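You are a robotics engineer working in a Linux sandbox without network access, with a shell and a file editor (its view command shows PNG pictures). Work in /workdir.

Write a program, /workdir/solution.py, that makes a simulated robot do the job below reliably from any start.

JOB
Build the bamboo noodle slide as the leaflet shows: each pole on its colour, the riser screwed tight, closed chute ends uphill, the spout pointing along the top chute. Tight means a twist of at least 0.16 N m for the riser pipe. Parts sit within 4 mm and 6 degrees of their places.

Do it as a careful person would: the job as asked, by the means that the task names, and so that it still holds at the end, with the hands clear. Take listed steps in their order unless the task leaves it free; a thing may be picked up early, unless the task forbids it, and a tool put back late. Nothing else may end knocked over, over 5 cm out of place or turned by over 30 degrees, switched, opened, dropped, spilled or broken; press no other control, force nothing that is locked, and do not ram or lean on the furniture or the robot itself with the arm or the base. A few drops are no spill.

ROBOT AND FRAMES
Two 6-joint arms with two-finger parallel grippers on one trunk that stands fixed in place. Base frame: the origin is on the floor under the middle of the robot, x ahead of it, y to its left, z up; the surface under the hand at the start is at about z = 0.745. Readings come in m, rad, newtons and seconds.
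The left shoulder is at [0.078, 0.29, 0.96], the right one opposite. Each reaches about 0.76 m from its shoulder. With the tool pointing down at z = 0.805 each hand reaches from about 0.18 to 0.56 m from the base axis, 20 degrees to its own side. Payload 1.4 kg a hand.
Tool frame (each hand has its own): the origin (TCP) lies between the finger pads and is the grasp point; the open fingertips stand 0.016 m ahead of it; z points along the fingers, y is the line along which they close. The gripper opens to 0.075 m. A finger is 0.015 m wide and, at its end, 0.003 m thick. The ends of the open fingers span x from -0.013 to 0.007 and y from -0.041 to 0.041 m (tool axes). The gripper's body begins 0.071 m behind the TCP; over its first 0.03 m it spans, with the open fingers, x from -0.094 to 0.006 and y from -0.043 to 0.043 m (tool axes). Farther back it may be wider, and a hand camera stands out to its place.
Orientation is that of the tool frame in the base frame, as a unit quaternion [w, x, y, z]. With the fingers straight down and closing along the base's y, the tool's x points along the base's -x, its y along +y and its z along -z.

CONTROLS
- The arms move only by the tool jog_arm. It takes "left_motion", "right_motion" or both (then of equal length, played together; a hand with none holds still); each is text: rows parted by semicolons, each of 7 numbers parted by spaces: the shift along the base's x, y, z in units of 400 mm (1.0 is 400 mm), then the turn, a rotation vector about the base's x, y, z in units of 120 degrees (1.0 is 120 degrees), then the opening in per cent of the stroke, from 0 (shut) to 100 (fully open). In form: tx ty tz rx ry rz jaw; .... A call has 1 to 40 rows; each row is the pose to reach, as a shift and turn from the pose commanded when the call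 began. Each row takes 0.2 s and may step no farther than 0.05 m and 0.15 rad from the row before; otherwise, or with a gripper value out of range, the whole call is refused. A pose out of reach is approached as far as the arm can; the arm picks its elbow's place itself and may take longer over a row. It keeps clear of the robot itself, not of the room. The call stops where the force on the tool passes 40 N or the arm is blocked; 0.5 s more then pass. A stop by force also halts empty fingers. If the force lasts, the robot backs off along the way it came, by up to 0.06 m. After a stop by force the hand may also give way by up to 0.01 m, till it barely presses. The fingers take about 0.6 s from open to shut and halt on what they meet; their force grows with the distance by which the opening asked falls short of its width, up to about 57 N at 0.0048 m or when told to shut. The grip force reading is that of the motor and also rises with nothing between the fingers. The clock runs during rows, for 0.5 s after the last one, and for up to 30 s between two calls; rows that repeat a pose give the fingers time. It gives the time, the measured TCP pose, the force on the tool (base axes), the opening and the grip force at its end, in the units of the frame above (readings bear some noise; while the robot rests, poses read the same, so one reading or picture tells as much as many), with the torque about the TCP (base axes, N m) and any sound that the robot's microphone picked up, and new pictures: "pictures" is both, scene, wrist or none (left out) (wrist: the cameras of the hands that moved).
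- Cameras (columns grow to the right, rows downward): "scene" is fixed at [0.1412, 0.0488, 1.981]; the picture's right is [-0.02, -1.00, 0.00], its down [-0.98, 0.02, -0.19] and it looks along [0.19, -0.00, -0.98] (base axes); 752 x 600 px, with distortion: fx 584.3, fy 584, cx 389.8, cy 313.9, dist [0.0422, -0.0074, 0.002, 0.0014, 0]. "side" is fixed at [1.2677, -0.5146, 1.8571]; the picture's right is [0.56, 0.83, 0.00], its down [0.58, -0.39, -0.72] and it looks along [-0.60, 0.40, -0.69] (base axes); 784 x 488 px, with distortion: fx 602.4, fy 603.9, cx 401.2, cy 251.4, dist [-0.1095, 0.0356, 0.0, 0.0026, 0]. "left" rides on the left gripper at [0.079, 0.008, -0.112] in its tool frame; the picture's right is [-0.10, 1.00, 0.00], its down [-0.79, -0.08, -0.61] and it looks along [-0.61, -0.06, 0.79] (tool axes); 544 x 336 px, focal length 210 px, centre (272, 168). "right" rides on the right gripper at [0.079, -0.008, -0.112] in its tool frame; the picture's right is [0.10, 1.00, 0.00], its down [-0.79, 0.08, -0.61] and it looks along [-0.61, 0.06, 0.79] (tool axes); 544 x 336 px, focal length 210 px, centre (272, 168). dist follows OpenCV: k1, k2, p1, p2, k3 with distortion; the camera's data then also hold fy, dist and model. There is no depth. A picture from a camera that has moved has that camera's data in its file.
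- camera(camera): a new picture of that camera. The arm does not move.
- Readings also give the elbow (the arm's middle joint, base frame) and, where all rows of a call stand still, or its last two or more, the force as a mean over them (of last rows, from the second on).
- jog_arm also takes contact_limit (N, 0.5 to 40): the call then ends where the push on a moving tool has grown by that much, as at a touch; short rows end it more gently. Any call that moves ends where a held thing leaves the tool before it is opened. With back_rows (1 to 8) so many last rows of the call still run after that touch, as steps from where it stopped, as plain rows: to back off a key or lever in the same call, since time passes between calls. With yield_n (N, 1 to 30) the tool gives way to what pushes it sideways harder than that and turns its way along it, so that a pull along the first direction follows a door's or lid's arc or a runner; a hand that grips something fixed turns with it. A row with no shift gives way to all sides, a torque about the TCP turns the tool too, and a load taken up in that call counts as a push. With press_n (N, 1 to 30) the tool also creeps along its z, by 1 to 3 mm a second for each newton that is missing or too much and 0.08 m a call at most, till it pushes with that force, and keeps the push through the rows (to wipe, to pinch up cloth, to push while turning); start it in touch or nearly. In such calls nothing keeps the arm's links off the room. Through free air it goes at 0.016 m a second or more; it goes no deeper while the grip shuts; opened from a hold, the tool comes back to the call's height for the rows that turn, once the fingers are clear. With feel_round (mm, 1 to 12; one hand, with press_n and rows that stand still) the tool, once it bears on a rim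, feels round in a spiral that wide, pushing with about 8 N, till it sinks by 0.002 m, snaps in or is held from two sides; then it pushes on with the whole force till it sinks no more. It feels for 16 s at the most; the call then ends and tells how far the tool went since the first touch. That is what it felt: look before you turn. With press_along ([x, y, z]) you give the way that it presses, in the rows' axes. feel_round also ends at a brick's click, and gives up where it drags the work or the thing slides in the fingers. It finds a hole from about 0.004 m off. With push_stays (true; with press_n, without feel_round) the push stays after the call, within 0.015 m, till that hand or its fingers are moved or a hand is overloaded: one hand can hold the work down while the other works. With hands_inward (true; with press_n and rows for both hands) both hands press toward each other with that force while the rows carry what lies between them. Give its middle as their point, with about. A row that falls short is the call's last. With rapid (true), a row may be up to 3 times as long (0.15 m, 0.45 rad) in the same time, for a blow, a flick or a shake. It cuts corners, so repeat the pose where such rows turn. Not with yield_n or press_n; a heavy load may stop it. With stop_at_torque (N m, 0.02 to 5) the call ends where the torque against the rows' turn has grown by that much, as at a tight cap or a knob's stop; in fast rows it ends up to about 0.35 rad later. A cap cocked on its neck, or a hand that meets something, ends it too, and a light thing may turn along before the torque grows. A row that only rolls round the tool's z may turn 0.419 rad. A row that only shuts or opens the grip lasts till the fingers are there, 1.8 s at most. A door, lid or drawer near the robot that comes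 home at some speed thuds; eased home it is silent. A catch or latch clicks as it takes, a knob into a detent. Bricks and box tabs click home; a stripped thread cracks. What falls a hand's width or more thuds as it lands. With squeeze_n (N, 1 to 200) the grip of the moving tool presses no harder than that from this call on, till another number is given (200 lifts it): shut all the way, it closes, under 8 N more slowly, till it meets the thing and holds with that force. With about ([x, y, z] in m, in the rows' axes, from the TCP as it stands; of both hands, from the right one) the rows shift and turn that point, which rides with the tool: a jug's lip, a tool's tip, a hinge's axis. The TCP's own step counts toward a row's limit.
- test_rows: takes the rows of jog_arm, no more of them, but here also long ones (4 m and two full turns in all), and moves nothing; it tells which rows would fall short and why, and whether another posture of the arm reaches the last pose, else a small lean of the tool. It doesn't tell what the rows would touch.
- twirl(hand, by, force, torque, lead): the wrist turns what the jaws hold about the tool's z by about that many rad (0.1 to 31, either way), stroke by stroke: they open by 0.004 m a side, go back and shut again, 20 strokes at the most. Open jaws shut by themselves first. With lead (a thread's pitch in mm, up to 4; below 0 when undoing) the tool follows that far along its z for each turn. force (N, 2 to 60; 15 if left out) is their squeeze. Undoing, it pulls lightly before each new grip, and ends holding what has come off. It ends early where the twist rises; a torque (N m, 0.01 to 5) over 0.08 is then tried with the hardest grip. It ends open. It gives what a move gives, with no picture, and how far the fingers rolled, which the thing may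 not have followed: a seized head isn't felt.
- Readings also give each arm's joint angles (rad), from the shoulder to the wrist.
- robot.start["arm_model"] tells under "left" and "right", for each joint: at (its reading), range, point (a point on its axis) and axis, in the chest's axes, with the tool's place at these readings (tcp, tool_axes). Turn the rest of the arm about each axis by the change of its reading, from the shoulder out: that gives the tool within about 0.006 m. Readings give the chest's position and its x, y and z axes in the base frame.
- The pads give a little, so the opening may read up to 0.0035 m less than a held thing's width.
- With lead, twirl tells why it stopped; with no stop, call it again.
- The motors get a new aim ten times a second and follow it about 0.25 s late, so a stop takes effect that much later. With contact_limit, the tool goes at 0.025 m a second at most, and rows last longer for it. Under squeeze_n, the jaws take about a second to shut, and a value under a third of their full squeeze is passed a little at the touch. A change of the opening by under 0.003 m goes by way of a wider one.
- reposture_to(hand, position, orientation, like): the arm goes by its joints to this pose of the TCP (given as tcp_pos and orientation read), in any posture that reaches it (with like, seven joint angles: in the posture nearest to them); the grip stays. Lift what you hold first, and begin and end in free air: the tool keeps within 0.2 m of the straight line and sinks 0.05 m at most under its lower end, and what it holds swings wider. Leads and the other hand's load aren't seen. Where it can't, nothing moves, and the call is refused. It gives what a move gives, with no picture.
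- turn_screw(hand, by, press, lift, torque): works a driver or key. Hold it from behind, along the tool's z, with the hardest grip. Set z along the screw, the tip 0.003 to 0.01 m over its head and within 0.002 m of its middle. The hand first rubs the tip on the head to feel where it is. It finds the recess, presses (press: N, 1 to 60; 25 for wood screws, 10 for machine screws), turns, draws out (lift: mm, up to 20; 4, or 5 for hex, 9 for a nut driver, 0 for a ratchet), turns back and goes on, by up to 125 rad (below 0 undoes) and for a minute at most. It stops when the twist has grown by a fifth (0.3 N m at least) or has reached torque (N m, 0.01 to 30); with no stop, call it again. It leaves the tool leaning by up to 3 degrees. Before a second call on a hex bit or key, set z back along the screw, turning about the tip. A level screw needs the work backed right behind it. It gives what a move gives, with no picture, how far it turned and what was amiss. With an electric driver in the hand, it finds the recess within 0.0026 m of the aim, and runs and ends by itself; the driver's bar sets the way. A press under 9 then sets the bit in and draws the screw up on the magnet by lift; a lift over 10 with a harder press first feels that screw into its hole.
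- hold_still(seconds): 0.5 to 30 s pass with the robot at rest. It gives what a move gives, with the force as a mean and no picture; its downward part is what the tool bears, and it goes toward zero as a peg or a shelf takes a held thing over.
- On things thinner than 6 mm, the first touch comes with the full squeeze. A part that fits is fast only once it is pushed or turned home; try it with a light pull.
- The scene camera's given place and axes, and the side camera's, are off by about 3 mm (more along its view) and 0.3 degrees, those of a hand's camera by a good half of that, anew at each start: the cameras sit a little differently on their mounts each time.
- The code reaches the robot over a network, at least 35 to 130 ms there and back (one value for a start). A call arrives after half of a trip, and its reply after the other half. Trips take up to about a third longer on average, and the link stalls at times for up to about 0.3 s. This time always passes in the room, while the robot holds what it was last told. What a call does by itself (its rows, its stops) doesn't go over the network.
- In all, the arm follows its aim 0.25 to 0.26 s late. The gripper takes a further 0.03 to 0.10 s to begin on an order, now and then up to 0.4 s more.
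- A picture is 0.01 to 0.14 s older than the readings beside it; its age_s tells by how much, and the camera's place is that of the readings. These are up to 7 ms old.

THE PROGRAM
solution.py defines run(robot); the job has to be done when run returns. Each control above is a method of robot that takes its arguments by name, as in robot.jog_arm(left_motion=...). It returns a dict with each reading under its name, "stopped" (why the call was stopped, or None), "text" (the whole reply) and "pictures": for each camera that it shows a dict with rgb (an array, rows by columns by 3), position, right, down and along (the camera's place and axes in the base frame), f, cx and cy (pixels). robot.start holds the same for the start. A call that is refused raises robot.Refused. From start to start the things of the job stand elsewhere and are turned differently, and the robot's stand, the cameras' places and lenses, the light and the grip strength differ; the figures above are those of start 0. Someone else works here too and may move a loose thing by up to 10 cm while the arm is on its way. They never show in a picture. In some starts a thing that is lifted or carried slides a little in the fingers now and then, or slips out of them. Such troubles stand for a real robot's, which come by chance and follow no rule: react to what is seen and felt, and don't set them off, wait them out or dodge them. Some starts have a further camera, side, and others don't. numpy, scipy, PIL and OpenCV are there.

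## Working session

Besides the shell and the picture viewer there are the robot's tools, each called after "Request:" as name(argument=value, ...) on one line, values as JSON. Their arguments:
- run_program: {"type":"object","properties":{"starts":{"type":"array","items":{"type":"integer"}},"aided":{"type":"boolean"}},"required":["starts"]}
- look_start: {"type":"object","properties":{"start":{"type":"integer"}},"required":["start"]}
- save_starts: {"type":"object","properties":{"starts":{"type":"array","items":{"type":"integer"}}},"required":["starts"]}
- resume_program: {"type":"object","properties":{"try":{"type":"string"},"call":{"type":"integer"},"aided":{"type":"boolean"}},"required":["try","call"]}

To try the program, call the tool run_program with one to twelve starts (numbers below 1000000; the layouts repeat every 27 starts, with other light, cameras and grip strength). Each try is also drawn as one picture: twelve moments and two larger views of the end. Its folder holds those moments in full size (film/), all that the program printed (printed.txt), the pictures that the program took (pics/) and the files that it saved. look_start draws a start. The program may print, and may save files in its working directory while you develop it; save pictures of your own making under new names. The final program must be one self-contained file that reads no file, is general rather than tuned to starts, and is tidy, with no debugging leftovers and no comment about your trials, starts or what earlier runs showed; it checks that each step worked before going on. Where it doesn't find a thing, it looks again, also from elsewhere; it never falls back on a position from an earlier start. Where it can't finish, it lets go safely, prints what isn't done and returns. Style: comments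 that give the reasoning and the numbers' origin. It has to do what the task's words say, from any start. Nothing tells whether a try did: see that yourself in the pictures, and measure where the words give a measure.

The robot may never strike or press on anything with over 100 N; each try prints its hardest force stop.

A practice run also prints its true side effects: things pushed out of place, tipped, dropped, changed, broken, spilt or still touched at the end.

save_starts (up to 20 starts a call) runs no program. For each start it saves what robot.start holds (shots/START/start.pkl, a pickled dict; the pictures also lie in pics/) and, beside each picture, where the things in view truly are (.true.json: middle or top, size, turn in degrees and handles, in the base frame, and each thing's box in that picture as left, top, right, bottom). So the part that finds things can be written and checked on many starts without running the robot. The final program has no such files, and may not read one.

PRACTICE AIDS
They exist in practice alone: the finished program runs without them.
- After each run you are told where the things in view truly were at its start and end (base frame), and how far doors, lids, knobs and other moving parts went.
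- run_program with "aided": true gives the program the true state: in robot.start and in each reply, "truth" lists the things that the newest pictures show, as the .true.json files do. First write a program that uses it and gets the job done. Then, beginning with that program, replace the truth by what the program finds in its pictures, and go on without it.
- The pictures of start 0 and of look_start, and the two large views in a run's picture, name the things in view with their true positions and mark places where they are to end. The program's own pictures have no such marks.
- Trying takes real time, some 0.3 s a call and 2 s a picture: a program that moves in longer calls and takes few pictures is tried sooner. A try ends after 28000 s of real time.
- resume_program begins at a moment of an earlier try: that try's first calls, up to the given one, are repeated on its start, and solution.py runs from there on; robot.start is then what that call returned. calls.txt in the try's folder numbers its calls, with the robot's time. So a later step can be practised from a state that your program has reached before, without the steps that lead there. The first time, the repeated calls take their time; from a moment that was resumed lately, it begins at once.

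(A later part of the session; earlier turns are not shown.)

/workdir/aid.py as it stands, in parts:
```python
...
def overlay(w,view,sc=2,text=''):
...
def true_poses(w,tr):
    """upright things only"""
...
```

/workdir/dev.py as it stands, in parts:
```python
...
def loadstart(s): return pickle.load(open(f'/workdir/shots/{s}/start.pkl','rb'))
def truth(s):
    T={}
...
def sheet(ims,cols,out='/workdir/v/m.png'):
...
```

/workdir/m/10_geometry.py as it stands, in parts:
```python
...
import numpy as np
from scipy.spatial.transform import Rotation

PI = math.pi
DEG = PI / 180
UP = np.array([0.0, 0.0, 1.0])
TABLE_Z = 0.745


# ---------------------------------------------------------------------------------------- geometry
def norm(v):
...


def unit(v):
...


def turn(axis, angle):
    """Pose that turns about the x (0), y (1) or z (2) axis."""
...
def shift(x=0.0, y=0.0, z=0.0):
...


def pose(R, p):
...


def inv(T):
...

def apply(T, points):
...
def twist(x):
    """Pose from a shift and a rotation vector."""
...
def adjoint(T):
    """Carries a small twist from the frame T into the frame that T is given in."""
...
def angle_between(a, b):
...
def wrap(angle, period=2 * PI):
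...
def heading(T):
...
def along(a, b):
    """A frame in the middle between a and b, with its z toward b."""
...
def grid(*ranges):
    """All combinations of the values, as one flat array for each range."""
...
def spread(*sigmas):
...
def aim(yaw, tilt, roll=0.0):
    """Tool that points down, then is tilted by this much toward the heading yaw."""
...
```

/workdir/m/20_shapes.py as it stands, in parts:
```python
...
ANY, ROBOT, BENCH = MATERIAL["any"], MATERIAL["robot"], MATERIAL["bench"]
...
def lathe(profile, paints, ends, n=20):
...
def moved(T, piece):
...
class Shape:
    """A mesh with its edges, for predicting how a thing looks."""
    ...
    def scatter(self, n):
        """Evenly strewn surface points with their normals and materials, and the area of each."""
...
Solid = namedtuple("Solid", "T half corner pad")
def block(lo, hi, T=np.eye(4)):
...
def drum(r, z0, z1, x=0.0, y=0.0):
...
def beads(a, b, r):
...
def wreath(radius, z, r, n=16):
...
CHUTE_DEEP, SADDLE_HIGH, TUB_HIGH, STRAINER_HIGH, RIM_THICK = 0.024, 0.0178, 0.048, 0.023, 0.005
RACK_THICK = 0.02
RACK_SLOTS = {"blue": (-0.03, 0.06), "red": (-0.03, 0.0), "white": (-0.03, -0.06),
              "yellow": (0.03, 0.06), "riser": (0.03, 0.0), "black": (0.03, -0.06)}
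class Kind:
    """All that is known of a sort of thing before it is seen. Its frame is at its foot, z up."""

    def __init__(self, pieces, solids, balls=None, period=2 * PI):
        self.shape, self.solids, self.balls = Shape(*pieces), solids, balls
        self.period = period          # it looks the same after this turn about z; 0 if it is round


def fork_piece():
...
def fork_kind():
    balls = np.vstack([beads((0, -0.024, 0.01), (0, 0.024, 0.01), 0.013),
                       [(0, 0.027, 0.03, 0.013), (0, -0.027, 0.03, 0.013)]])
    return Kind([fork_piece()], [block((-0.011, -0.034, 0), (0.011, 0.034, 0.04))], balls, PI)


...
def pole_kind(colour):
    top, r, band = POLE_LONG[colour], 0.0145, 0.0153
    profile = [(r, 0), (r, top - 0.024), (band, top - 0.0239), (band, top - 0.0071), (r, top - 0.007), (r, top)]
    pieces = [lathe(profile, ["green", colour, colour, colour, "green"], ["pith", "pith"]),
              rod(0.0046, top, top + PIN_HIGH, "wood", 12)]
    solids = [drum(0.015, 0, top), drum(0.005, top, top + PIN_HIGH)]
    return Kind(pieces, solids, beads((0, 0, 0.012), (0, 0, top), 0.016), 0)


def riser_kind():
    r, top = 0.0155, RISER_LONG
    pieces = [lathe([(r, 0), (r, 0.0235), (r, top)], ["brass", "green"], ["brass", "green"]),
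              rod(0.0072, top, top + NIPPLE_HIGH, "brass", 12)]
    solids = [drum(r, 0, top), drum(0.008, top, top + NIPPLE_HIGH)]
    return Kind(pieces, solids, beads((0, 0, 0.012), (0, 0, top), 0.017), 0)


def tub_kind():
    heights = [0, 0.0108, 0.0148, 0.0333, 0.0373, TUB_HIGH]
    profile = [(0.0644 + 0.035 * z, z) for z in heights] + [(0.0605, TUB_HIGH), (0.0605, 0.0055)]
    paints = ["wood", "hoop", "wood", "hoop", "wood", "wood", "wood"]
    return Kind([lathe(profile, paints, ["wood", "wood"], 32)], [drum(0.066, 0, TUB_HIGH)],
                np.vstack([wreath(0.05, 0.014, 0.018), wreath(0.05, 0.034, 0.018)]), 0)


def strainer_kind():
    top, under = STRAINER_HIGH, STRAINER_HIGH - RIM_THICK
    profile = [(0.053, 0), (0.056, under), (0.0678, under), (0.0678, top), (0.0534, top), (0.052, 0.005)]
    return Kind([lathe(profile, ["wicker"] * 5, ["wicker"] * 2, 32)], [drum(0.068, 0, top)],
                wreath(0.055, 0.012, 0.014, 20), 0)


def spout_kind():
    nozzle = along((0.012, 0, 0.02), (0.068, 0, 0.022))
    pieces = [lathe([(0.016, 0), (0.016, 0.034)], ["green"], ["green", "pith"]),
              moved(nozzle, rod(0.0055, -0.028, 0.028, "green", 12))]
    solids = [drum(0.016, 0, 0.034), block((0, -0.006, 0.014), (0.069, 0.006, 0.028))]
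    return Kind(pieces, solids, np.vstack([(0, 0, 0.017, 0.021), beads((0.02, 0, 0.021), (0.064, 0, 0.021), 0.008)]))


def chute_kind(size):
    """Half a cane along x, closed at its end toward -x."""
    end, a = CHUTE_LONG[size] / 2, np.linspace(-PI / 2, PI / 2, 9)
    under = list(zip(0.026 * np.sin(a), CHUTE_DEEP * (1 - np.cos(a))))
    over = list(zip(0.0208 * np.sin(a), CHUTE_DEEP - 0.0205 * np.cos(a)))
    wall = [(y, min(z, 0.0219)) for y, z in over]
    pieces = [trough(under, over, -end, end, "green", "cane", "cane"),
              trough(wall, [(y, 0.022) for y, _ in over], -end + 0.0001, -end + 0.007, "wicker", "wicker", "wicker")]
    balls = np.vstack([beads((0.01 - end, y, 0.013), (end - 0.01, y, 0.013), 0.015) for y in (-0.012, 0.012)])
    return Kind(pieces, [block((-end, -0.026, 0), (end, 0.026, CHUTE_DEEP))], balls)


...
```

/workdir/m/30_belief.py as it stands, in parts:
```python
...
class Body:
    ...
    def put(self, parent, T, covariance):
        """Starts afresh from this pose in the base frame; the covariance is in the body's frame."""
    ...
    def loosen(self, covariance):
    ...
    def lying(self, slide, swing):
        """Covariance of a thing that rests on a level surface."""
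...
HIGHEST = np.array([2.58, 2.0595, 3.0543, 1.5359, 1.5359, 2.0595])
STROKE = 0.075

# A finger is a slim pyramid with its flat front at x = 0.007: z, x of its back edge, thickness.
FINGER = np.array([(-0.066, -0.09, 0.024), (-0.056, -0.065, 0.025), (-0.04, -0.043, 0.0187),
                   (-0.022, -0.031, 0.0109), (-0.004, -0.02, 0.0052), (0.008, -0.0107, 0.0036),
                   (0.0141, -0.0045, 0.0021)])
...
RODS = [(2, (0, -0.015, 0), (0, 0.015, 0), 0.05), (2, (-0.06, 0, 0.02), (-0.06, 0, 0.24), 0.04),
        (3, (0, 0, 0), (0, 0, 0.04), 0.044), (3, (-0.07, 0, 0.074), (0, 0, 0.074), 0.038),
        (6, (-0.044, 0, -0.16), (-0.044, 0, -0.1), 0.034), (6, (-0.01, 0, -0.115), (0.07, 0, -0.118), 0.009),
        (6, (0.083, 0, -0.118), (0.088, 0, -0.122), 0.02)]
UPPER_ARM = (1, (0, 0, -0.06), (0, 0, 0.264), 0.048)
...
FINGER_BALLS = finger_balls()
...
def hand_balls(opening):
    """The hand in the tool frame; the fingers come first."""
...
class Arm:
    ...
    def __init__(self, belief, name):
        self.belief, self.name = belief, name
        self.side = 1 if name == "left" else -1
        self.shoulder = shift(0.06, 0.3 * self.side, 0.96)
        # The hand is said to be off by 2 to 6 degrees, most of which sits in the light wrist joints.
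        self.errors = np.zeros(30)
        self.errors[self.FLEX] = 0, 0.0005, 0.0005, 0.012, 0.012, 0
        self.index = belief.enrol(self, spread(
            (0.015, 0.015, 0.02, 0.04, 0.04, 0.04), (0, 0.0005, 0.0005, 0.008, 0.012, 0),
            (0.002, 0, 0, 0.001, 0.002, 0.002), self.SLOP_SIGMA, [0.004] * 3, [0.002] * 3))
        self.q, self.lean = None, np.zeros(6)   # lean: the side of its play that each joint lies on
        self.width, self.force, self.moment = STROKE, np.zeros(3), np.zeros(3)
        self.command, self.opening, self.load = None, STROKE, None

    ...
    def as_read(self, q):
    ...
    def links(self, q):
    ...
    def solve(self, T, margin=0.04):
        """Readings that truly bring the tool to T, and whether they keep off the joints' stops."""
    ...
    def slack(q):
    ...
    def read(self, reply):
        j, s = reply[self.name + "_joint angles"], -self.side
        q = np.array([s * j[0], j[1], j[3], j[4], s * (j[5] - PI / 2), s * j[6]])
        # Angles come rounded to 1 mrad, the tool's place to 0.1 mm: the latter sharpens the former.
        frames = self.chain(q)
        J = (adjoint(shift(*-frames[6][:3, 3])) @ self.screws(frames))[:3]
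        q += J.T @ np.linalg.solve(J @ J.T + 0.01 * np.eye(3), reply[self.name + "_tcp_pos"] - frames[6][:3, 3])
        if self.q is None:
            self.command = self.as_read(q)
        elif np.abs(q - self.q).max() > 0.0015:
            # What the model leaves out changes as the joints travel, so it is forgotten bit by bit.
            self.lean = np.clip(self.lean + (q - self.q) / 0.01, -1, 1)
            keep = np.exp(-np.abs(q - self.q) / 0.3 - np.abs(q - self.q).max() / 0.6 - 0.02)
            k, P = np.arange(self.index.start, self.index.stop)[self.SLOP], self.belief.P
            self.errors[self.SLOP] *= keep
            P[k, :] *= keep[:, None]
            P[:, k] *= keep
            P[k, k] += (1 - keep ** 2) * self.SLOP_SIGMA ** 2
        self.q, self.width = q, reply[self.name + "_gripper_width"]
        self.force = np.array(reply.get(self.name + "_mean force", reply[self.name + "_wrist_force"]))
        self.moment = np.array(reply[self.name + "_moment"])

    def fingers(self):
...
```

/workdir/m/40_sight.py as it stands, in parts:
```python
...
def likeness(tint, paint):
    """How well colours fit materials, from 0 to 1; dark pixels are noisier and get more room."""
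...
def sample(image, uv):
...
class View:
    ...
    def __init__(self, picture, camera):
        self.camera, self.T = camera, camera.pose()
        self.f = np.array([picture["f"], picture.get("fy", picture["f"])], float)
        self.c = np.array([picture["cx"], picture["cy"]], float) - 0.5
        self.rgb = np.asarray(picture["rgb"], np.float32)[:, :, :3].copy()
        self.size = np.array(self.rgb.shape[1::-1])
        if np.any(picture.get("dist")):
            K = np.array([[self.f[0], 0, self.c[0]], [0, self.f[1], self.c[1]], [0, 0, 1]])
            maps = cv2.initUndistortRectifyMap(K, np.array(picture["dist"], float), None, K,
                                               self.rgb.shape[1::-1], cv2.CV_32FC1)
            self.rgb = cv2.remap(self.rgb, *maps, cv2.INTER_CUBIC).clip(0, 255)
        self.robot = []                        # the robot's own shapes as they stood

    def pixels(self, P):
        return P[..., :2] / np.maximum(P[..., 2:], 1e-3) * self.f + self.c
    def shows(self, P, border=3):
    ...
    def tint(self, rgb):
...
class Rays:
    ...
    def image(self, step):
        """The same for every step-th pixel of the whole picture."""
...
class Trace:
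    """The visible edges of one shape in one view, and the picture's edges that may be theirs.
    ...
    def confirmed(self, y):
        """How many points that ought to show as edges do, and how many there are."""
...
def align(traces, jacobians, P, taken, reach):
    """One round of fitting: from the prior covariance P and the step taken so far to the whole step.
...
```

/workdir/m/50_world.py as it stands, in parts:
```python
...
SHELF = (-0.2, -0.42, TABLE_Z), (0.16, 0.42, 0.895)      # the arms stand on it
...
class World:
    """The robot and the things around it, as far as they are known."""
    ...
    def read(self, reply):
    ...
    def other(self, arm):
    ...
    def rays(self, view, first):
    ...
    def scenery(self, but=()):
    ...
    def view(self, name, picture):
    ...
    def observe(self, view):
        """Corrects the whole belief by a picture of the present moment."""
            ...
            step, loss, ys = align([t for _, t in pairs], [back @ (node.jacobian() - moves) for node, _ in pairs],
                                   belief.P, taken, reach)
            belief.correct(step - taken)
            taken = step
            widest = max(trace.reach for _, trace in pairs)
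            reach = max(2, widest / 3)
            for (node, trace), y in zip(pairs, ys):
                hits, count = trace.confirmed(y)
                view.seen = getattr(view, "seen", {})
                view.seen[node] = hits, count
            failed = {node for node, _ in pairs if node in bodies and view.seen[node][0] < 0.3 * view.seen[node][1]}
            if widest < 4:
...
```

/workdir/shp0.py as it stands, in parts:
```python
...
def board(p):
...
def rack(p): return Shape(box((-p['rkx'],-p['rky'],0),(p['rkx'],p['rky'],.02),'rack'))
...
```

View /workdir/v/m.png

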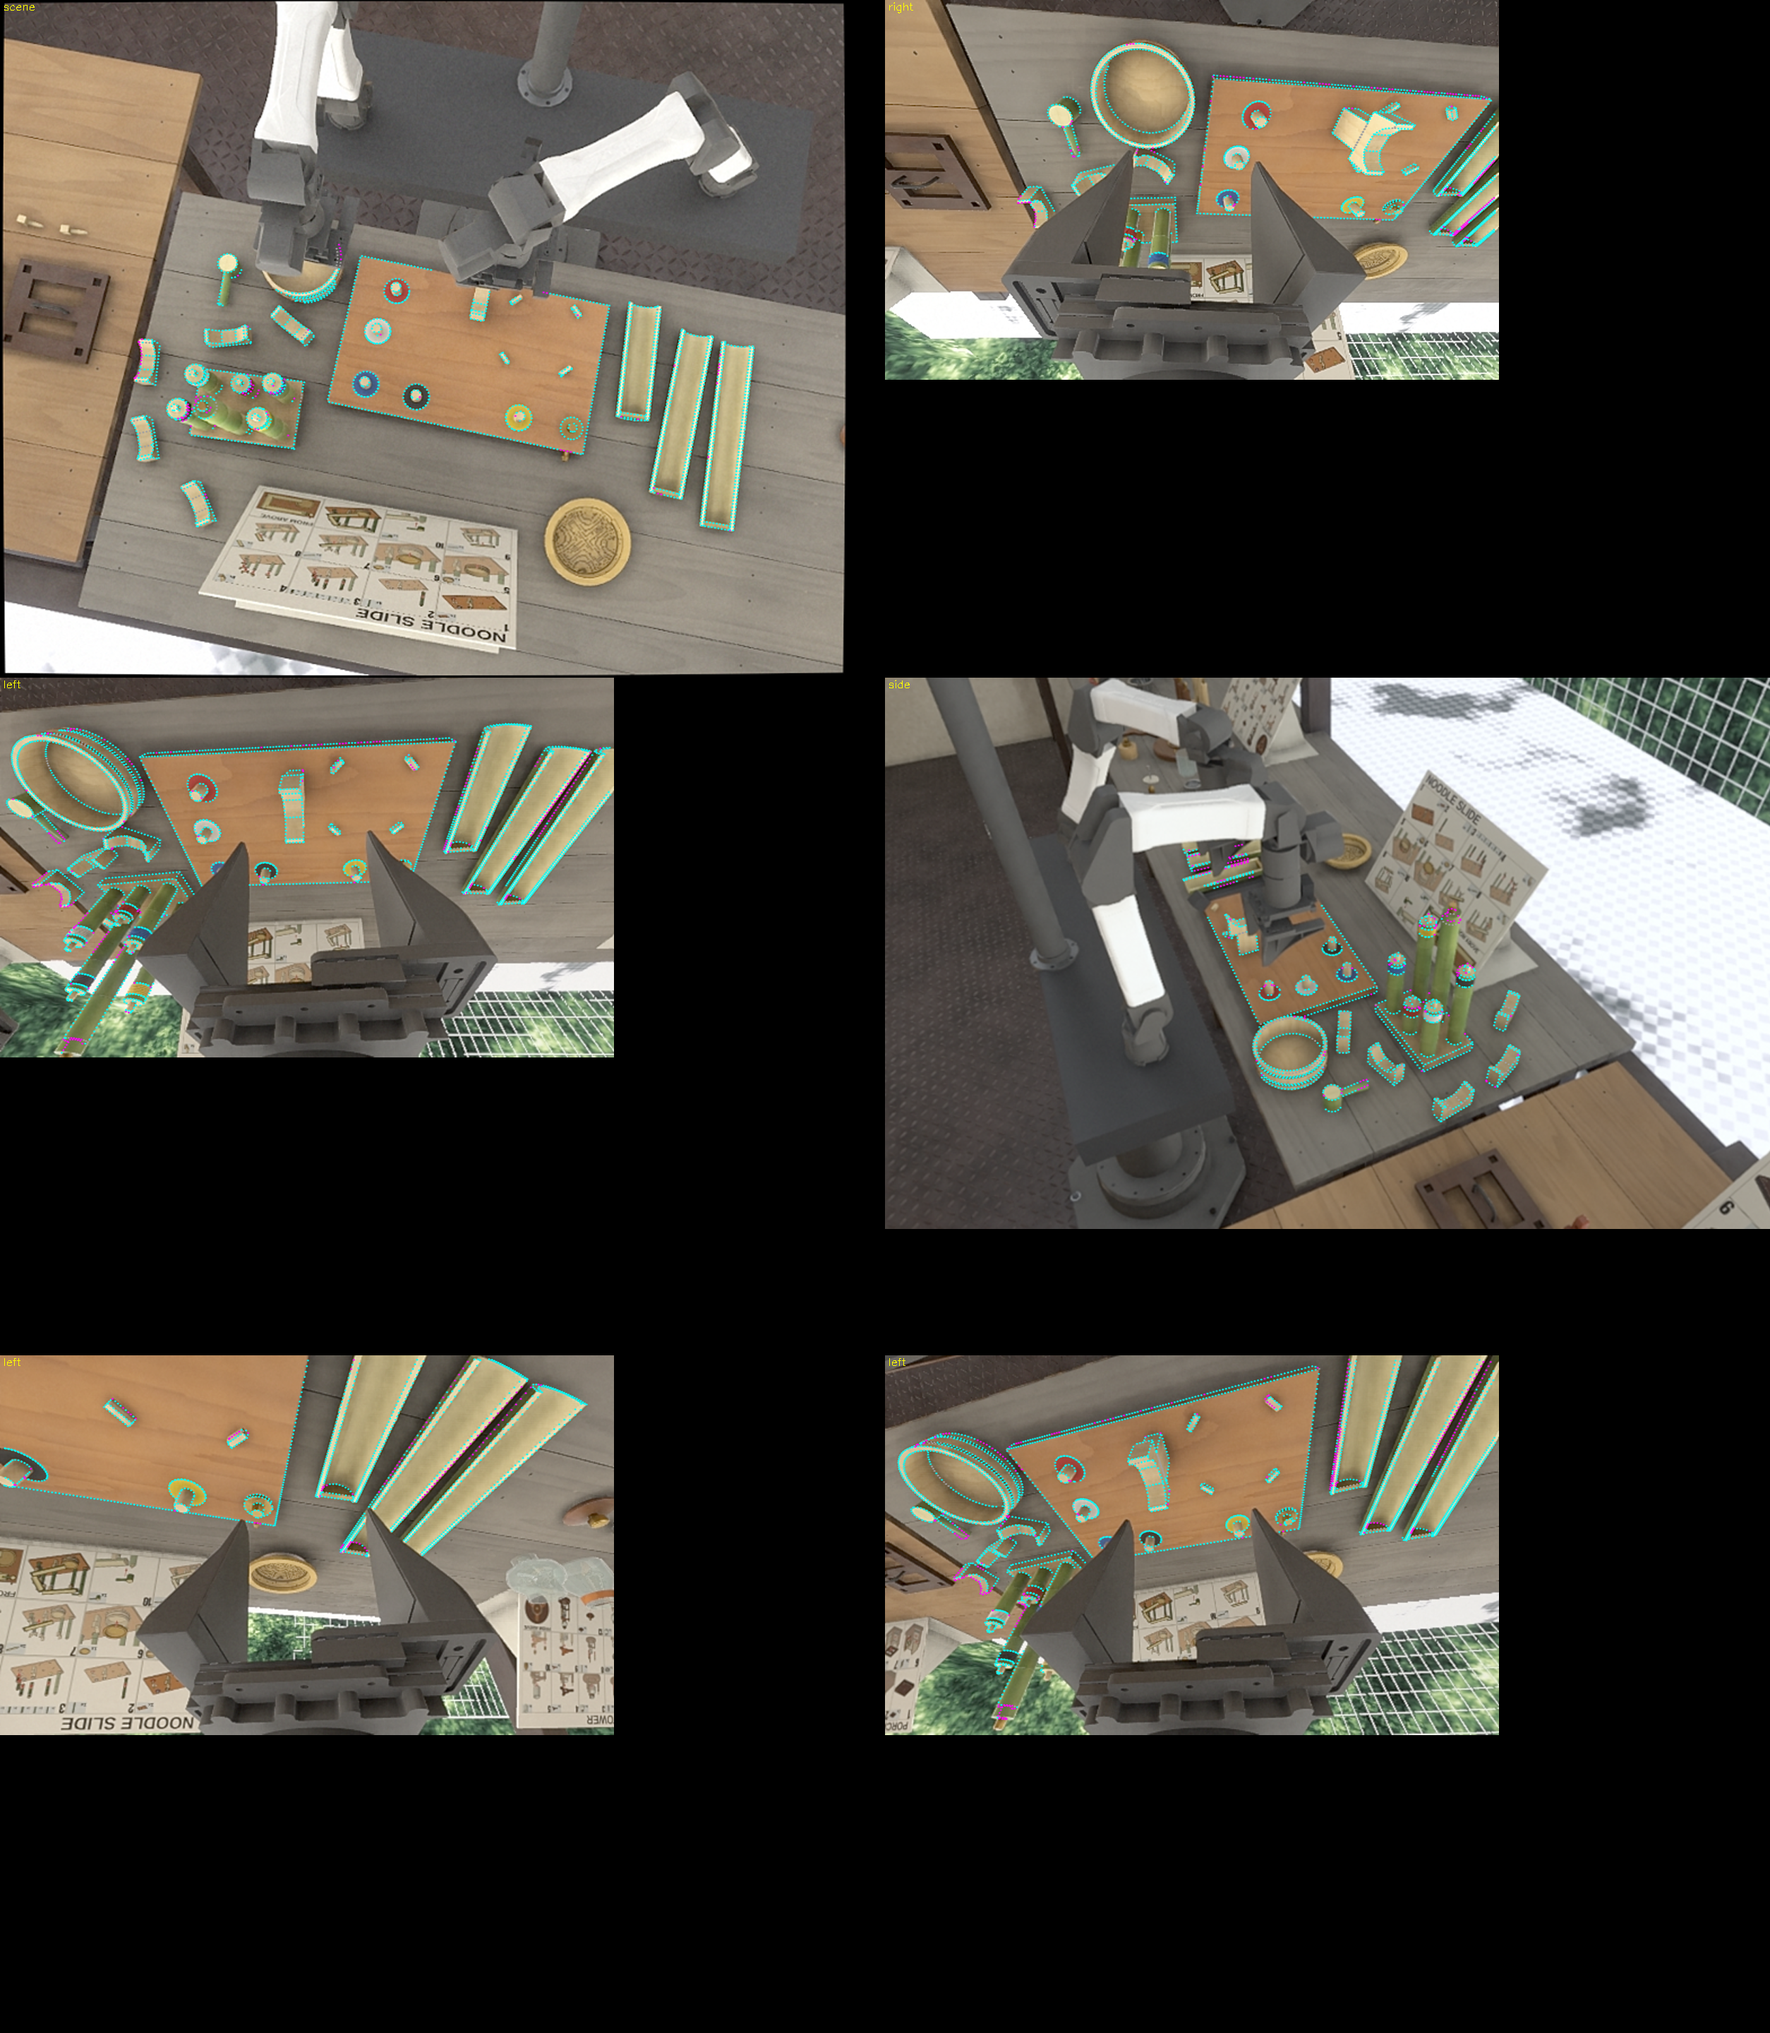

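```bash
cd /workdir/m && python3 - <<'E'
s=open('30_belief.py').read()
s=s.replace("""        self.errors[self.FLEX] = 0, 0.0005, 0.0005, 0.012, 0.012, 0
""","""        self.errors[self.FLEX] = 0, 0.0006, 0.0005, 0.008, 0.01, 0
        self.errors[self.PLAY] = -0.0007, 0, 0, 0, -0.0011, -0.0017
""").replace("""(0.015, 0.015, 0.02, 0.04, 0.04, 0.04), (0, 0.0005, 0.0005, 0.008, 0.012, 0),
            (0.002, 0, 0, 0.001, 0.002, 0.002), self.SLOP_SIGMA, [0.004] * 3, [0.002] * 3))""","""(0.012, 0.012, 0.015, 0.04, 0.04, 0.04), (0, 0.0003, 0.0003, 0.004, 0.005, 0),
            (0.001, 0, 0, 0.0007, 0.001, 0.001), self.SLOP_SIGMA, [0.005] * 3, [0.007] * 3))""")
s=s.replace("self.command, self.opening, self.load = None, STROKE, None","self.aimed, self.opening, self.load = None, STROKE, None     # aimed: the readings last asked for")
s=s.replace("self.command = self.as_read(q)","self.aimed = q")
open('30_belief.py','w').write(s)
s=open('20_shapes.py').read()
s=s.replace('''    def __init__(self, pieces, solids, balls=None, period=2 * PI):
        self.shape, self.solids, self.balls = Shape(*pieces), solids, balls
        self.period = period          # it looks the same after this turn about z; 0 if it is round
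''','''    def __init__(self, pieces, solids, balls=None, period=2 * PI, grips=(), falls=()):
        self.pieces, self.shape, self.solids, self.balls = pieces, Shape(*pieces), solids, balls
        self.period = period          # it looks the same after this turn about z; 0 if it is round
        self.copies = turn(2, np.arange(0, 2 * PI - 0.01, period or 15 * DEG))
        self.grips = list(grips)
        self.rests = [np.eye(4)] + [shift(z=-apply(T, self.shape.points)[:, 2].min()) @ T for T in falls]


# A way to hold a thing: the tool's pose in the thing's frame, the width between the pads, the
# opening to come in with, and how much worse it is than the best way.
Grip = namedtuple("Grip", "T width opening cost")


def degrees(first, last, step=15):
    return np.arange(first, last + 1, step) * DEG


def pipe_grips(top, width):
    """Across the pipe, at some depth under its top; the hand can only come from above near the top."""
    depths = np.arange(0.012, top - 0.035, 0.025)
    return [Grip(shift(z=top - d) @ aim(0, t) @ shift(0.002, 0, -0.003), width, 0.05, abs(t - 0.7) * 0.3 + 2 * d)
            for d in depths for t in degrees(-15, 135) if d < 0.02 or t > 0.7]
''')
s=s.replace('''    return Kind([fork_piece()], [block((-0.011, -0.034, 0), (0.011, 0.034, 0.04))], balls, PI)
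''','''    # The flat faces are gripped under the saddle. Its ends fit the jaws with only 3.5 mm to spare.
    grips = [Grip(shift(z=0.01) @ aim(PI / 2, t) @ shift(0.002, 0, -0.01), 0.022, 0.042, 0.3 * abs(t))
             for t in degrees(-165, 180)]
    grips += [Grip(shift(z=0.021) @ aim(0, t) @ shift(0.002, 0, -0.006), 0.068, STROKE, 1 + 0.3 * abs(t))
              for t in degrees(-165, 180)]
    return Kind([fork_piece()], [block((-0.011, -0.034, 0), (0.011, 0.034, 0.04))], balls, PI, grips,
                [turn(1, PI / 2), turn(0, PI), turn(0, PI / 2)])
''')
s=s.replace("beads((0, 0, 0.012), (0, 0, top), 0.016), 0)","beads((0, 0, 0.012), (0, 0, top), 0.016), 0, pipe_grips(top, 0.03),\n                [turn(1, PI / 2)])")
s=s.replace("beads((0, 0, 0.012), (0, 0, top), 0.017), 0)","beads((0, 0, 0.012), (0, 0, top), 0.017), 0, pipe_grips(top, 0.031),\n                [turn(1, PI / 2)])")
s=s.replace("""    return Kind([lathe(profile, paints, ["wood", "wood"], 32)], [drum(0.066, 0, TUB_HIGH)],
                np.vstack([wreath(0.05, 0.014, 0.018), wreath(0.05, 0.034, 0.018)]), 0)
""","""    return Kind([lathe(profile, paints, ["wood", "wood"], 32)], [drum(0.066, 0, TUB_HIGH)],
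                np.vstack([wreath(0.05, 0.014, 0.018), wreath(0.05, 0.034, 0.018)]), 0,
                wall_grips(0.063, TUB_HIGH - 0.012, 0.006), [turn(0, PI)])
""")
s=s.replace("""                wreath(0.055, 0.012, 0.014, 20), 0)
""","""                wreath(0.055, 0.012, 0.014, 20), 0, wall_grips(0.0605, top - 0.006, 0.0145), [turn(0, PI)])
""")
s=s.replace('''def tub_kind():''','''def wall_grips(radius, z, width):
    """One finger inside the wall and one outside; the curve of the wall makes a tilt costly."""
    return [Grip(shift(0, y, z) @ aim(0, t) @ shift(0.002, 0, -0.008), width, width + 0.024, t * t)
            for y in (radius, -radius) for t in degrees(-30, 45)]


def tub_kind():''')
s=s.replace("""    return Kind(pieces, solids, np.vstack([(0, 0, 0.017, 0.021), beads((0.02, 0, 0.021), (0.064, 0, 0.021), 0.008)]))
""","""    balls = np.vstack([(0, 0, 0.017, 0.021), beads((0.02, 0, 0.021), (0.064, 0, 0.021), 0.008)])
    grips = [Grip(shift(z=0.019) @ aim(a + b, t) @ shift(0.002, 0, -0.005), 0.032, 0.05, 0.5 * abs(a) + 0.2 * abs(t))
             for a in degrees(-30, 30) for b in (0, PI) for t in degrees(-165, 180)]
    return Kind(pieces, solids, balls, grips=grips, falls=[turn(0, PI / 2), turn(0, -PI / 2), turn(0, PI)])
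""")
s=s.replace("""    return Kind(pieces, [block((-end, -0.026, 0), (end, 0.026, CHUTE_DEEP))], balls)
""","""    # Across the rims, where it is widest; away from the middle its weight twists it in the fingers.
    grips = [Grip(shift(x, 0, 0.019) @ aim(a, t) @ shift(0.002, 0, -0.003), 0.052, 0.07, 0.2 * abs(t) + 300 * x * x)
             for x in np.arange(-0.075, 0.076, 0.015) for a in (0, PI) for t in degrees(-165, 180)]
    return Kind(pieces, [block((-end, -0.026, 0), (end, 0.026, CHUTE_DEEP))], balls, grips=grips, falls=[turn(0, PI)])
""")
s=s.replace('''TABLE_Z''','TABLE_Z')
open('20_shapes.py','w').write(s)
s=open('30_belief.py').read()
s=s.replace("STROKE = 0.075\n","")
open('30_belief.py','w').write(s)
s=open('10_geometry.py').read()
s=s.replace("TABLE_Z = 0.745\n","TABLE_Z = 0.745\nSTROKE = 0.075\n")
open('10_geometry.py','w').write(s)
s=open('50_world.py').read()
s=s.replace("""                view.seen = getattr(view, "seen", {})
                view.seen[node] = hits, count
""","""                view.seen[node] = hits, count
""")
open('50_world.py','w').write(s)
s=open('40_sight.py').read()
s=s.replace("""        self.robot = []                        # the robot's own shapes as they stood
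""","""        self.robot = []                        # the robot's own shapes as they stood
        self.seen = {}                         # for each thing: edge points confirmed, and expected
""")
open('40_sight.py','w').write(s)
E
cat > 60_plan.py <<'E'
# ---------------------------------------------------------------------------------------- planning

FURNITURE = [block((-1, -2, 0.6), (2, 2, TABLE_Z)), block(*SHELF), drum(0.045, 0.8, 2.0, -0.01),
             drum(0.06, 0.8, 1.0, 0.06, 0.3), drum(0.06, 0.8, 1.0, 0.06, -0.3),
             # Other people's work stands beyond these lines.
             block((0.15, 0.78, 0.6), (2, 2, 1.05)), block((0.15, -2, 0.6), (2, -0.7, 1.05))]
FAR = 0.04                                    # larger gaps are not told apart
JOINT_REACH = np.array([0.5, 0.5, 0.45, 0.3, 0.22, 0.14])     # rough lever of each joint


def gaps(solids, points, radii):
    """Gap between each ball and the nearest solid; points is (..., balls, 3)."""
    P, r = points.reshape(-1, 3), np.broadcast_to(radii, points.shape[:-1]).ravel()
    gap = np.full(len(P), FAR)
    if not len(P):
        return gap.reshape(points.shape[:-1])
    lo, hi = (P - r[:, None] - FAR).T.copy(), (P + r[:, None] + FAR).T.copy()
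    least, most = lo.min(1), hi.max(1)
    for T, half, corner, pad in solids:
        extent = np.abs(T[:3, :3]) @ half + pad
        a, b = T[:3, 3] - extent, T[:3, 3] + extent
        if (a > most).any() or (b < least).any():
            continue
        k = np.flatnonzero((lo[2] < b[2]) & (lo[1] < b[1]) & (hi[1] > a[1]) & (lo[0] < b[0]) & (hi[0] > a[0]))
        d = np.abs((P[k] - T[:3, 3]) @ T[:3, :3]) - half + [corner, corner, 0]
        flat = np.hypot(*np.maximum(d[:, :2], 0).T) + np.minimum(d[:, :2].max(1), 0) - corner
        full = np.hypot(np.maximum(flat, 0), np.maximum(d[:, 2], 0)) + np.minimum(np.maximum(flat, d[:, 2]), 0)
        gap[k] = np.minimum(gap[k], full - pad - r[k])
    return gap.reshape(points.shape[:-1])


def placed(solids, T):
    return [s._replace(T=T @ s.T) for s in solids]


def capsule(a, b, r):
    return Solid(along(a, b), np.array([0, 0, math.dist(a, b) / 2]), 0.0, r)


def arm_solids(arm, q, opening):
    frames = arm.links(q)
    solids = [s for link, a, b, r in RODS + [UPPER_ARM] for s in placed([capsule(a, b, r)], frames[link])]
    hand = [block((-0.094, -0.048, -0.098), (0.007, 0.048, -0.066))]
    for (z0, back, thick), (z1, _, _) in zip(FINGER, FINGER[1:]):
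        hand += [block((back, y, z0), (0.007, y + thick, z1)) for y in (opening / 2, -opening / 2 - thick)]
    return solids + placed(hand, frames[6])


ARM_BALLS = [(link, beads(a, b, r)) for link, a, b, r in RODS if link < 6]
FINGER_COUNT = 2 * len(FINGER_BALLS)


class Room:
    """What one arm has to keep off."""

    def __init__(self, world, arm, but=(), extra=(), alone=False):
        self.arm, other = arm, world.other(arm)
        bodies = [b for b in world.known(but) if b.parent is not arm and not (alone and b.parent is other)]
        self.solids = FURNITURE + [s for b in bodies for s in placed(b.kind.solids, b.pose())] + list(extra)
        if world.leaflet.T is None:
            self.solids.append(block((0.55, -1, 0.6), (2, 1, 1.03)))
        if not alone:
            self.solids += arm_solids(other, other.q, other.width)

    def gap(self, q, opening, load=None):
        """Least gap at each posture. The load is given as balls in the tool frame.

        The fingertips are placed more exactly than the rest, which therefore counts as fatter."""
        frames = self.arm.links(q)
        balls = hand_balls(0.0)
        balls[FINGER_COUNT:, 3] += 0.003
        part = np.zeros(len(balls))
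        part[:FINGER_COUNT] = np.sign(balls[:FINGER_COUNT, 1]) / 2
        if load is not None:
            balls, part = np.vstack([balls, load]), np.r_[part, np.zeros(len(load))]
        tool = frames[..., 6, :, :]
        points = apply(tool, balls[:, :3]) + tool[..., None, :3, 1] * (np.asarray(opening)[..., None] * part)[..., None]
        upper = apply(inv(frames[..., 1, :, :]), points)
        upper[..., 2] -= upper[..., 2].clip(0, 0.264)
        own = (norm(upper) - balls[:, 3] - UPPER_ARM[3]).min(-1)
        points = np.concatenate([points] + [apply(frames[..., k, :, :], b[:, :3]) for k, b in ARM_BALLS], -2)
        radii = np.concatenate([balls[:, 3]] + [b[:, 3] + 0.005 for _, b in ARM_BALLS])
        return np.minimum(gaps(self.solids, points, radii).min(-1), own)


def load_balls(arm):
    if arm.load is None:
        return None
    balls = arm.load.kind.balls
    return np.c_[apply(arm.load.T, balls[:, :3]), balls[:, 3]]


def span(a, b):
    return norm((b - a) * JOINT_REACH)


def route(room, start, goal, opening, load=None):
    """Postures between which the arm can move straight by its joints, or None.

    The straight way is tried first, then the shortest way through postures strewn around it."""
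    arm, ends = room.arm, np.array([start, goal])
    at_ends = room.gap(ends, opening, load)

    def clear(q):
        # 18 mm are kept for the arm's lag, and less only next to an end that has less.
        wanted = np.minimum(0.018, (at_ends - 0.002 + 0.08 * span(q[:, None], ends)).min(1))
        return room.gap(q, opening, load) > wanted

    def joined(a, b):
        return clear(np.linspace(a, b, int(span(a, b) / 0.012) + 2)).all()

    if joined(start, goal):
        return ends
    rng = np.random.default_rng(0)
    for count in (500, 2500):
        share = rng.uniform(-0.6, 1.6, (count, 1)).clip(0, 1)
        q = start + share * (goal - start)
        size = rng.uniform(0.02, 0.2 if count < 1000 else 0.3, (count, 1))
        away = size * (unit(rng.normal(size=(count, 3))) + 0.6 * UP)
        lifted, ok = arm.solve(shift(*away.T) @ arm.links(q)[:, 6])
        bent = q + rng.normal(size=(count, 6)) * size * [2, 2, 2, 3, 2, 2] - size * [0, 2, 0, 0, 0, 0]
        nodes = np.vstack([lifted[ok], bent[arm.slack(bent) > 0.05]])
        nodes = rng.permutation(nodes[nodes[:, 2] > 0.55])
        nodes = np.vstack([ends, nodes[clear(nodes)][:count // 4]])
        length = span(nodes[:, None], nodes)
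        cost, tried = length + length ** 2 + 0.01, set()
        for _ in range(count // 3):
            before = dijkstra(cost, indices=0, return_predecessors=True)[1]
            if before[1] < 0:
                break
            way = [1]
            while way[-1]:
                way.append(before[way[-1]])
            for i, j in zip(way, way[1:]):
                if (i, j) not in tried and not joined(nodes[i], nodes[j]):
                    cost[i, j] = cost[j, i] = 0
                    break
                tried.add((i, j))
            else:
                return nodes[way[::-1]]
    return None


def strain(arm, q):
    """Cost of a posture near a joint's stop or with the elbow nearly straight."""
    return np.maximum(0.3 - arm.slack(q), 0) * 3 + np.maximum(0.9 - q[..., 2], 0) * 2


def crowding(gap):
    return np.where(gap > 0.002, 0.004 / np.maximum(gap, 0.002) - 0.1, np.inf)


def nearest_rest(kind, T):
    return min(kind.rests, key=lambda rest: angle_between(rest[2, :3], T[2, :3]))


RISE, BACK_OFF = 0.04, 0.055


class Holds:
    """What each grip on a part costs one arm while the part is at the pose T.

    Taking and putting down are the same path, run both ways: the open hand comes in or leaves
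    along its own z or upright, and the closed hand lifts or lowers the part upright."""

    def __init__(self, world, arm, part, T, extra=(), supported=True):
        kind = part.kind
        self.arm, self.grips = arm, kind.grips
        room = Room(world, arm, [part], extra, alone=True)
        self.tool = T @ kind.copies[:, None] @ np.array([g.T for g in kind.grips])
        width, opening, cost = (np.broadcast_to([g[k] for g in kind.grips], self.tool.shape[:2]) for k in (1, 2, 3))
        self.q, ok = arm.solve(self.tool, 0.07)
        self.cost, self.way_in = np.full(ok.shape, np.inf), np.zeros(ok.shape + (3,))
        own = placed(kind.solids, T)
        balls = hand_balls(0.0)[FINGER_COUNT:]
        ok[ok] = gaps(own, apply(self.tool[ok], balls[:, :3]), balls[:, 3]).min(-1) > 0.004
        gap = room.gap(self.q[ok], opening[ok])
        ok[ok] = gap > 0.002
        gap, tool = gap[gap > 0.002], self.tool[ok]

        def sweep(way, jaws, shares):
            q, fine = arm.solve(shift(*np.moveaxis(way * np.array(shares)[:, None, None], -1, 0)) @ tool)
            return np.where(fine.all(0), room.gap(q, jaws).min(0), -1), q[-1]

        ways = np.array([-BACK_OFF * tool[:, :3, 2], np.tile(BACK_OFF * UP, (len(tool), 1))])
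        free = np.array([sweep(way, opening[ok], (0.25, 0.5, 0.75, 1))[0] for way in ways])
        # Upright, the fingers only get clear of the part if they hold it near its top.
        top = apply(T, kind.shape.points)[:, 2].max()
        free[1, (tool[:, 2, 3] < top - 0.035) | (np.abs(tool[:, 2, 1]) > 0.1)] = -1
        self.way_in[ok] = ways[(free[1] > free[0] + 0.002) * 1, np.arange(len(tool))]
        gap, worst = np.minimum(gap, free.max(0)), strain(arm, self.q[ok])
        if supported:
            lifted, q = sweep(ways[1] * RISE / BACK_OFF, width[ok], (0.5, 1))
            gap, worst = np.minimum(gap, lifted), np.maximum(worst, strain(arm, q))
        self.cost[ok] = cost[ok] / 2 + crowding(gap) + worst
        self.best = self.cost.min(0)


E
sed -i 's/^from scipy.spatial.transform import Rotation/from scipy.sparse.csgraph import dijkstra\nfrom scipy.spatial.transform import Rotation/' 10_geometry.py
cat > 65_find.py <<'E'
# ----------------------------------------------------------------------------------------- finding

BENCH_AREA = (0.16, -0.68), (0.82, 0.76)


class Clue:
    """What a picture shows that the known things do not explain."""

    def __init__(self, world, view, but):
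        self.view, self.step = view, 2
        self.scenery = world.scenery(but)
        self.depth, paint, _ = (a.astype(np.float32) for a in world.rays(view, self.scenery).image(self.step))
        self.tint = view.tint(view.rgb[::self.step, ::self.step])
        known = paint > ROBOT
        self.explained = np.maximum(likeness(self.tint, paint.astype(int)) * known, 0.25).astype(np.float32)
        self.gains = {}

    def gain(self, paint):
        if paint not in self.gains:
            self.gains[paint] = cv2.GaussianBlur(likeness(self.tint, paint) - self.explained, (3, 3), 0.6)
        return self.gains[paint]

    def cover(self, shape, poses, count):
        """For each pose: how much better the picture is explained with the shape there, and how much
        of it is in sight. Both count as 1 for a shape that is fully seen and large enough."""
        points, normals, paint, area = shape.scatter(count)
        T = inv(self.view.T) @ poses
        P = apply(T, points)
        facing = -((normals @ np.swapaxes(T[:, :3, :3], 1, 2)) * P).sum(-1)
        pixels = np.maximum(facing, 0) * area * self.view.f[0] ** 2 / np.maximum(P[..., 2], 0.05) ** 3
        uv = self.view.pixels(P) / self.step
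        weight = pixels / (pixels.sum(1, keepdims=True) + 200)
        weight *= self.view.shows(P) & (sample(self.depth, np.round(uv)) > P[..., 2] - 0.012)
        gain = np.zeros(weight.shape)
        for m in set(paint):
            gain[:, paint == m] = sample(self.gain(m), uv[:, paint == m])
        return (weight * gain).sum(1), weight.sum(1)


def fit(world, shape, clues, T, covariance):
    """Moves a shape onto the edges of the pictures: its pose and the counts of Trace.confirmed."""
    taken, reach, counts = np.zeros(6), 12, np.zeros(2)
    for _ in range(3):
        at = T @ twist(taken)
        traces = [Trace(world.rays(c.view, [(shape, at)] + c.scenery), 0, shape, at) for c in clues]
        traces = [t for t in traces if t.count >= 8]
        if not traces:
            break
        for trace in traces:
            trace.floor[3:6, 3:6] += np.eye(3) * (0.5 / trace.view.f[0]) ** 2
        taken, _, ys = align(traces, [adjoint(inv(t.view.T) @ at) for t in traces], covariance, taken, reach)
        reach, counts = max(2, reach / 2.5), np.sum([t.confirmed(y) for t, y in zip(traces, ys)], 0)
    return T @ twist(taken), counts


def level_under(world, xy, but):
    """Height of the surface that a thing at these places would rest on."""
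    z = np.full(len(xy), TABLE_Z)
    for body in (world.board, world.rack):
        if body.T is not None and body not in but:
            plate = body.kind.solids[0]
            local = apply(inv(body.pose() @ plate.T), np.c_[xy, z])
            z[(np.abs(local[:, :2]) < plate.half[:2]).all(1)] = TABLE_Z + 2 * plate.half[2]
    return z


Find = namedtuple("Find", "T merit cover edges")


def search(world, body, views, rests=None, area=BENCH_AREA, kind=None):
    """The pose within the area that explains the pictures best, or None if none is convincing.

    Colours pick a few places out of a grid of all places and turns; edges then decide."""
    kind = kind or body.kind
    shape, clues = kind.shape, [Clue(world, view, [body]) for view in views]
    others = [s for b in world.known([body]) for s in placed(b.kind.solids, b.pose())]
    step = np.clip(shape.radius / 5, 0.007, 0.018)
    places = np.c_[tuple(grid(*(np.arange(a, b, step) for a, b in zip(*area))))]
    paints = [m for m in set(shape.paint) if shape.areas[shape.paint == m].sum() > 0.2 * shape.areas.sum()]
    guesses = []
    for rest in rests or kind.rests[:1]:
        middle = apply(rest, shape.middle)
        period = 2 * PI if abs(rest[2, 2]) < 0.5 else kind.period
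        swing = min(1.3 * step / shape.radius, 0.3) if period else 0.0

        def poses(x):
            return (shift(x[:, 0], x[:, 1], level_under(world, x[:, :2], [body])) @ turn(2, x[:, 2])
                    @ shift(-middle[0], -middle[1]) @ rest)

        def score(x, count):
            return np.concatenate([sum(c.cover(shape, poses(part), count)[0] for c in clues)
                                   for part in np.array_split(x, len(x) // 3000 + 1)])

        # Only places where some picture has the right colour are worth turning the shape at.
        spots, hint = np.c_[places, level_under(world, places, [body]) + middle[2]], np.zeros(len(places))
        for clue in clues:
            P = apply(inv(clue.view.T), spots)
            best = cv2.dilate(np.max([clue.gain(m) for m in paints], 0), np.ones((3, 3)))
            hint += sample(best, clue.view.pixels(P) / clue.step) * clue.view.shows(P)
        k = np.argsort(-hint)[:1500]
        i, yaw = grid(k[hint[k] > 0.1], np.arange(0, period - 1e-6, swing) if period else [0.0])
        if not len(i):
            continue
        x = np.c_[places[i], yaw]
        x = x[np.argsort(-score(x, 60))[:400]]
        x = x[unlike(x, 2 * step, 2 * swing)[:16]]
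        for size in (0.6, 0.3):
            moves = np.unique(np.c_[tuple(grid(*[(-1, 0, 1)] * 3))] * [step, step, swing] * size, axis=0)
            tried = x[:, None] + moves
            scores = score(tried.reshape(-1, 3), 160).reshape(len(x), -1)
            x = tried[np.arange(len(x)), scores.argmax(1)]
        for k in np.argsort(-scores.max(1))[unlike(x[np.argsort(-scores.max(1))], 2 * step, 2 * swing)]:
            T = poses(x[k:k + 1])[0]
            if kind.balls is None or gaps(others, apply(T, kind.balls[:, :3]), kind.balls[:, 3]).min() > -0.014:
                guesses.append((scores[k].max(), T, swing))
    guesses.sort(key=lambda guess: -guess[0])
    finds = []
    for value, T, swing in guesses[:6]:
        if value > max(0.5 * guesses[0][0], 0.03):
            A = adjoint(inv(T) @ shift(*apply(T, shape.middle)))
            finds.append(judge(world, shape, clues, T, A @ spread(step / 2, step / 2, 0.0005, 0.005, 0.005, swing / 2) @ A.T))
    finds = [f for f in finds if f.cover > 0.08 and f.edges > 0.45]
    return max(finds, key=lambda f: f.merit, default=None)


def judge(world, shape, clues, T, covariance):
    T, (hits, count) = fit(world, shape, clues, T, covariance)
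    gain, sight = np.sum([c.cover(shape, T[None], 300) for c in clues], 0)[:, 0]
    edges = hits / (count + 6)
    return Find(T, max(gain, 0) ** 0.5 * edges ** 2, gain / (sight + 0.15), edges)


def unlike(x, distance, angle):
    """Indices of the rows (x, y, turn) that are not close to an earlier one."""
    close = (norm(x[:, None, :2] - x[:, :2]) < distance) & (np.abs(wrap(x[:, None, 2] - x[:, 2])) <= angle)
    return np.flatnonzero(~np.tril(close, -1).any(1))


def find_all(world, views):
    """Looks for all that is not yet known, large things first, since they explain most."""
    def take(body, **how):
        found = search(world, body, views, **how) if body.T is None else None
        if found:
            body.put(None, found.T, np.zeros((6, 6)))
            body.loosen(body.lying(0.005, 0.02 + 0.001 / body.kind.shape.radius))
            body.found = found
        return found

    take(world.board)
    if world.board.T is None:
        return
    x, y = world.board.T[:2, 3]
    take(world.leaflet, area=((x + 0.15, y - 0.35), (x + 0.55, y + 0.35)))
    pipes = {**world.poles, "riser": world.riser}
    slots = {pipes[name]: shift(*at, RACK_THICK) for name, at in RACK_SLOTS.items()}
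    full = world.rack.kind.pieces + [moved(T, piece) for pipe, T in slots.items() for piece in pipe.kind.pieces]
    if world.rack.T is None and take(world.rack, kind=Kind(full, [])):
        for pipe, T in slots.items():
            pipe.put(world.rack, world.rack.pose() @ T, spread(0.0007, 0.0007, 0.0003, 0.008, 0.008, 0))
    for body in [world.tub, world.strainer] + [world.chutes[s] for s in ("long", "medium", "short")] + [world.spout]:
        take(body)
    for fork in world.forks:
        if fork.T is None and not take(fork):
            break


E
cd /workdir && python3 - <<'E'
s=open('m/20_shapes.py').read()
s=s.replace("[shift(z=-apply(T, self.shape.points)[:, 2].min()) @ T for T in falls]","[shift(z=-apply(T, self.shape.points)[:, 2].min()) @ T for T in [np.eye(4), *falls]]").replace("self.rests = [np.eye(4)] + [","self.rests = [")
open('m/20_shapes.py','w').write(s)
E
cat > t.py <<'E'
exec(open('dev.py').read())
ims=[]
for s in map(int,sys.argv[1:]):
    st=loadstart(s);w=World(st);t0=time.time()
    V=[w.view(c,st['pictures'][c]) for c in('scene','side') if c in st['pictures']]
    find_all(w,V);t1=time.time()
    n1=len(w.known())
    V+=[w.view(c,st['pictures'][c]) for c in('left','right')]
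    for v in V: w.observe(v)
    find_all(w,V)
    P=true_poses(w,truth(s));out=[]
    for b in w.things:
        if b.T is None: out.append(b.name+':MISSING');continue
        if b in P or b.name=='fork':
            c=[T for k,T in P.items() if k.name==b.name];T=min(c,key=lambda T:norm(T[:3,3]-b.pose()[:3,3]))
            d=norm(T[:3,3]-b.pose()[:3,3])*1e3;a=abs(wrap(heading(T)-heading(b.pose()),b.kind.period))/DEG if b.kind.period else 0
            if d>4 or a>4: out.append('%s:%.0fmm/%.0fdeg(c%.2f e%.2f)'%(b.name,d,a,*(b.found[2:] if hasattr(b,'found') else(0,0))))
    F=[b for b in w.things if hasattr(b,'found')];lo=min(F,key=lambda b:b.found.edges);lc=min(F,key=lambda b:b.found.cover)
    print(s,len(V),'%.0f+%.0fs'%(t1-t0,time.time()-t1),n1,'leaf',w.leaflet.T[:2,3].round(2) if w.leaflet.T is not None else None,'low e',lo.name,round(lo.found.edges,2),'c',lc.name,round(lc.found.cover,2),out,flush=True)
    ims.append(overlay(w,V[0],1.3,str(s)))
sheet(ims[:4],2)
E
python3 t.py 0 1 2 3
```

```text
0 4 9+1s 20 leaf [0.64 0.14] low e strainer 0.61 c leaflet 0.14 ['board:4mm/0deg(c0.47 e0.81)', 'tub:4mm/0deg(c0.60 e0.83)', 'long chute:5mm/0deg(c0.48 e0.81)', 'fork:4mm/1deg(c0.50 e0.85)']Traceback (most recent call last):
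  File "/workdir/t.py", line 18, in <module>
    F=[b for b in w.things if hasattr(b,'found')];lo=min(F,key=lambda b:b.found.edges);lc=min(F,key=lambda b:b.found.cover)
                                                     ~~~^^^^^^^^^^^^^^^^^^^^^^^^^^^^^^
ValueError: min() iterable argument is empty
```

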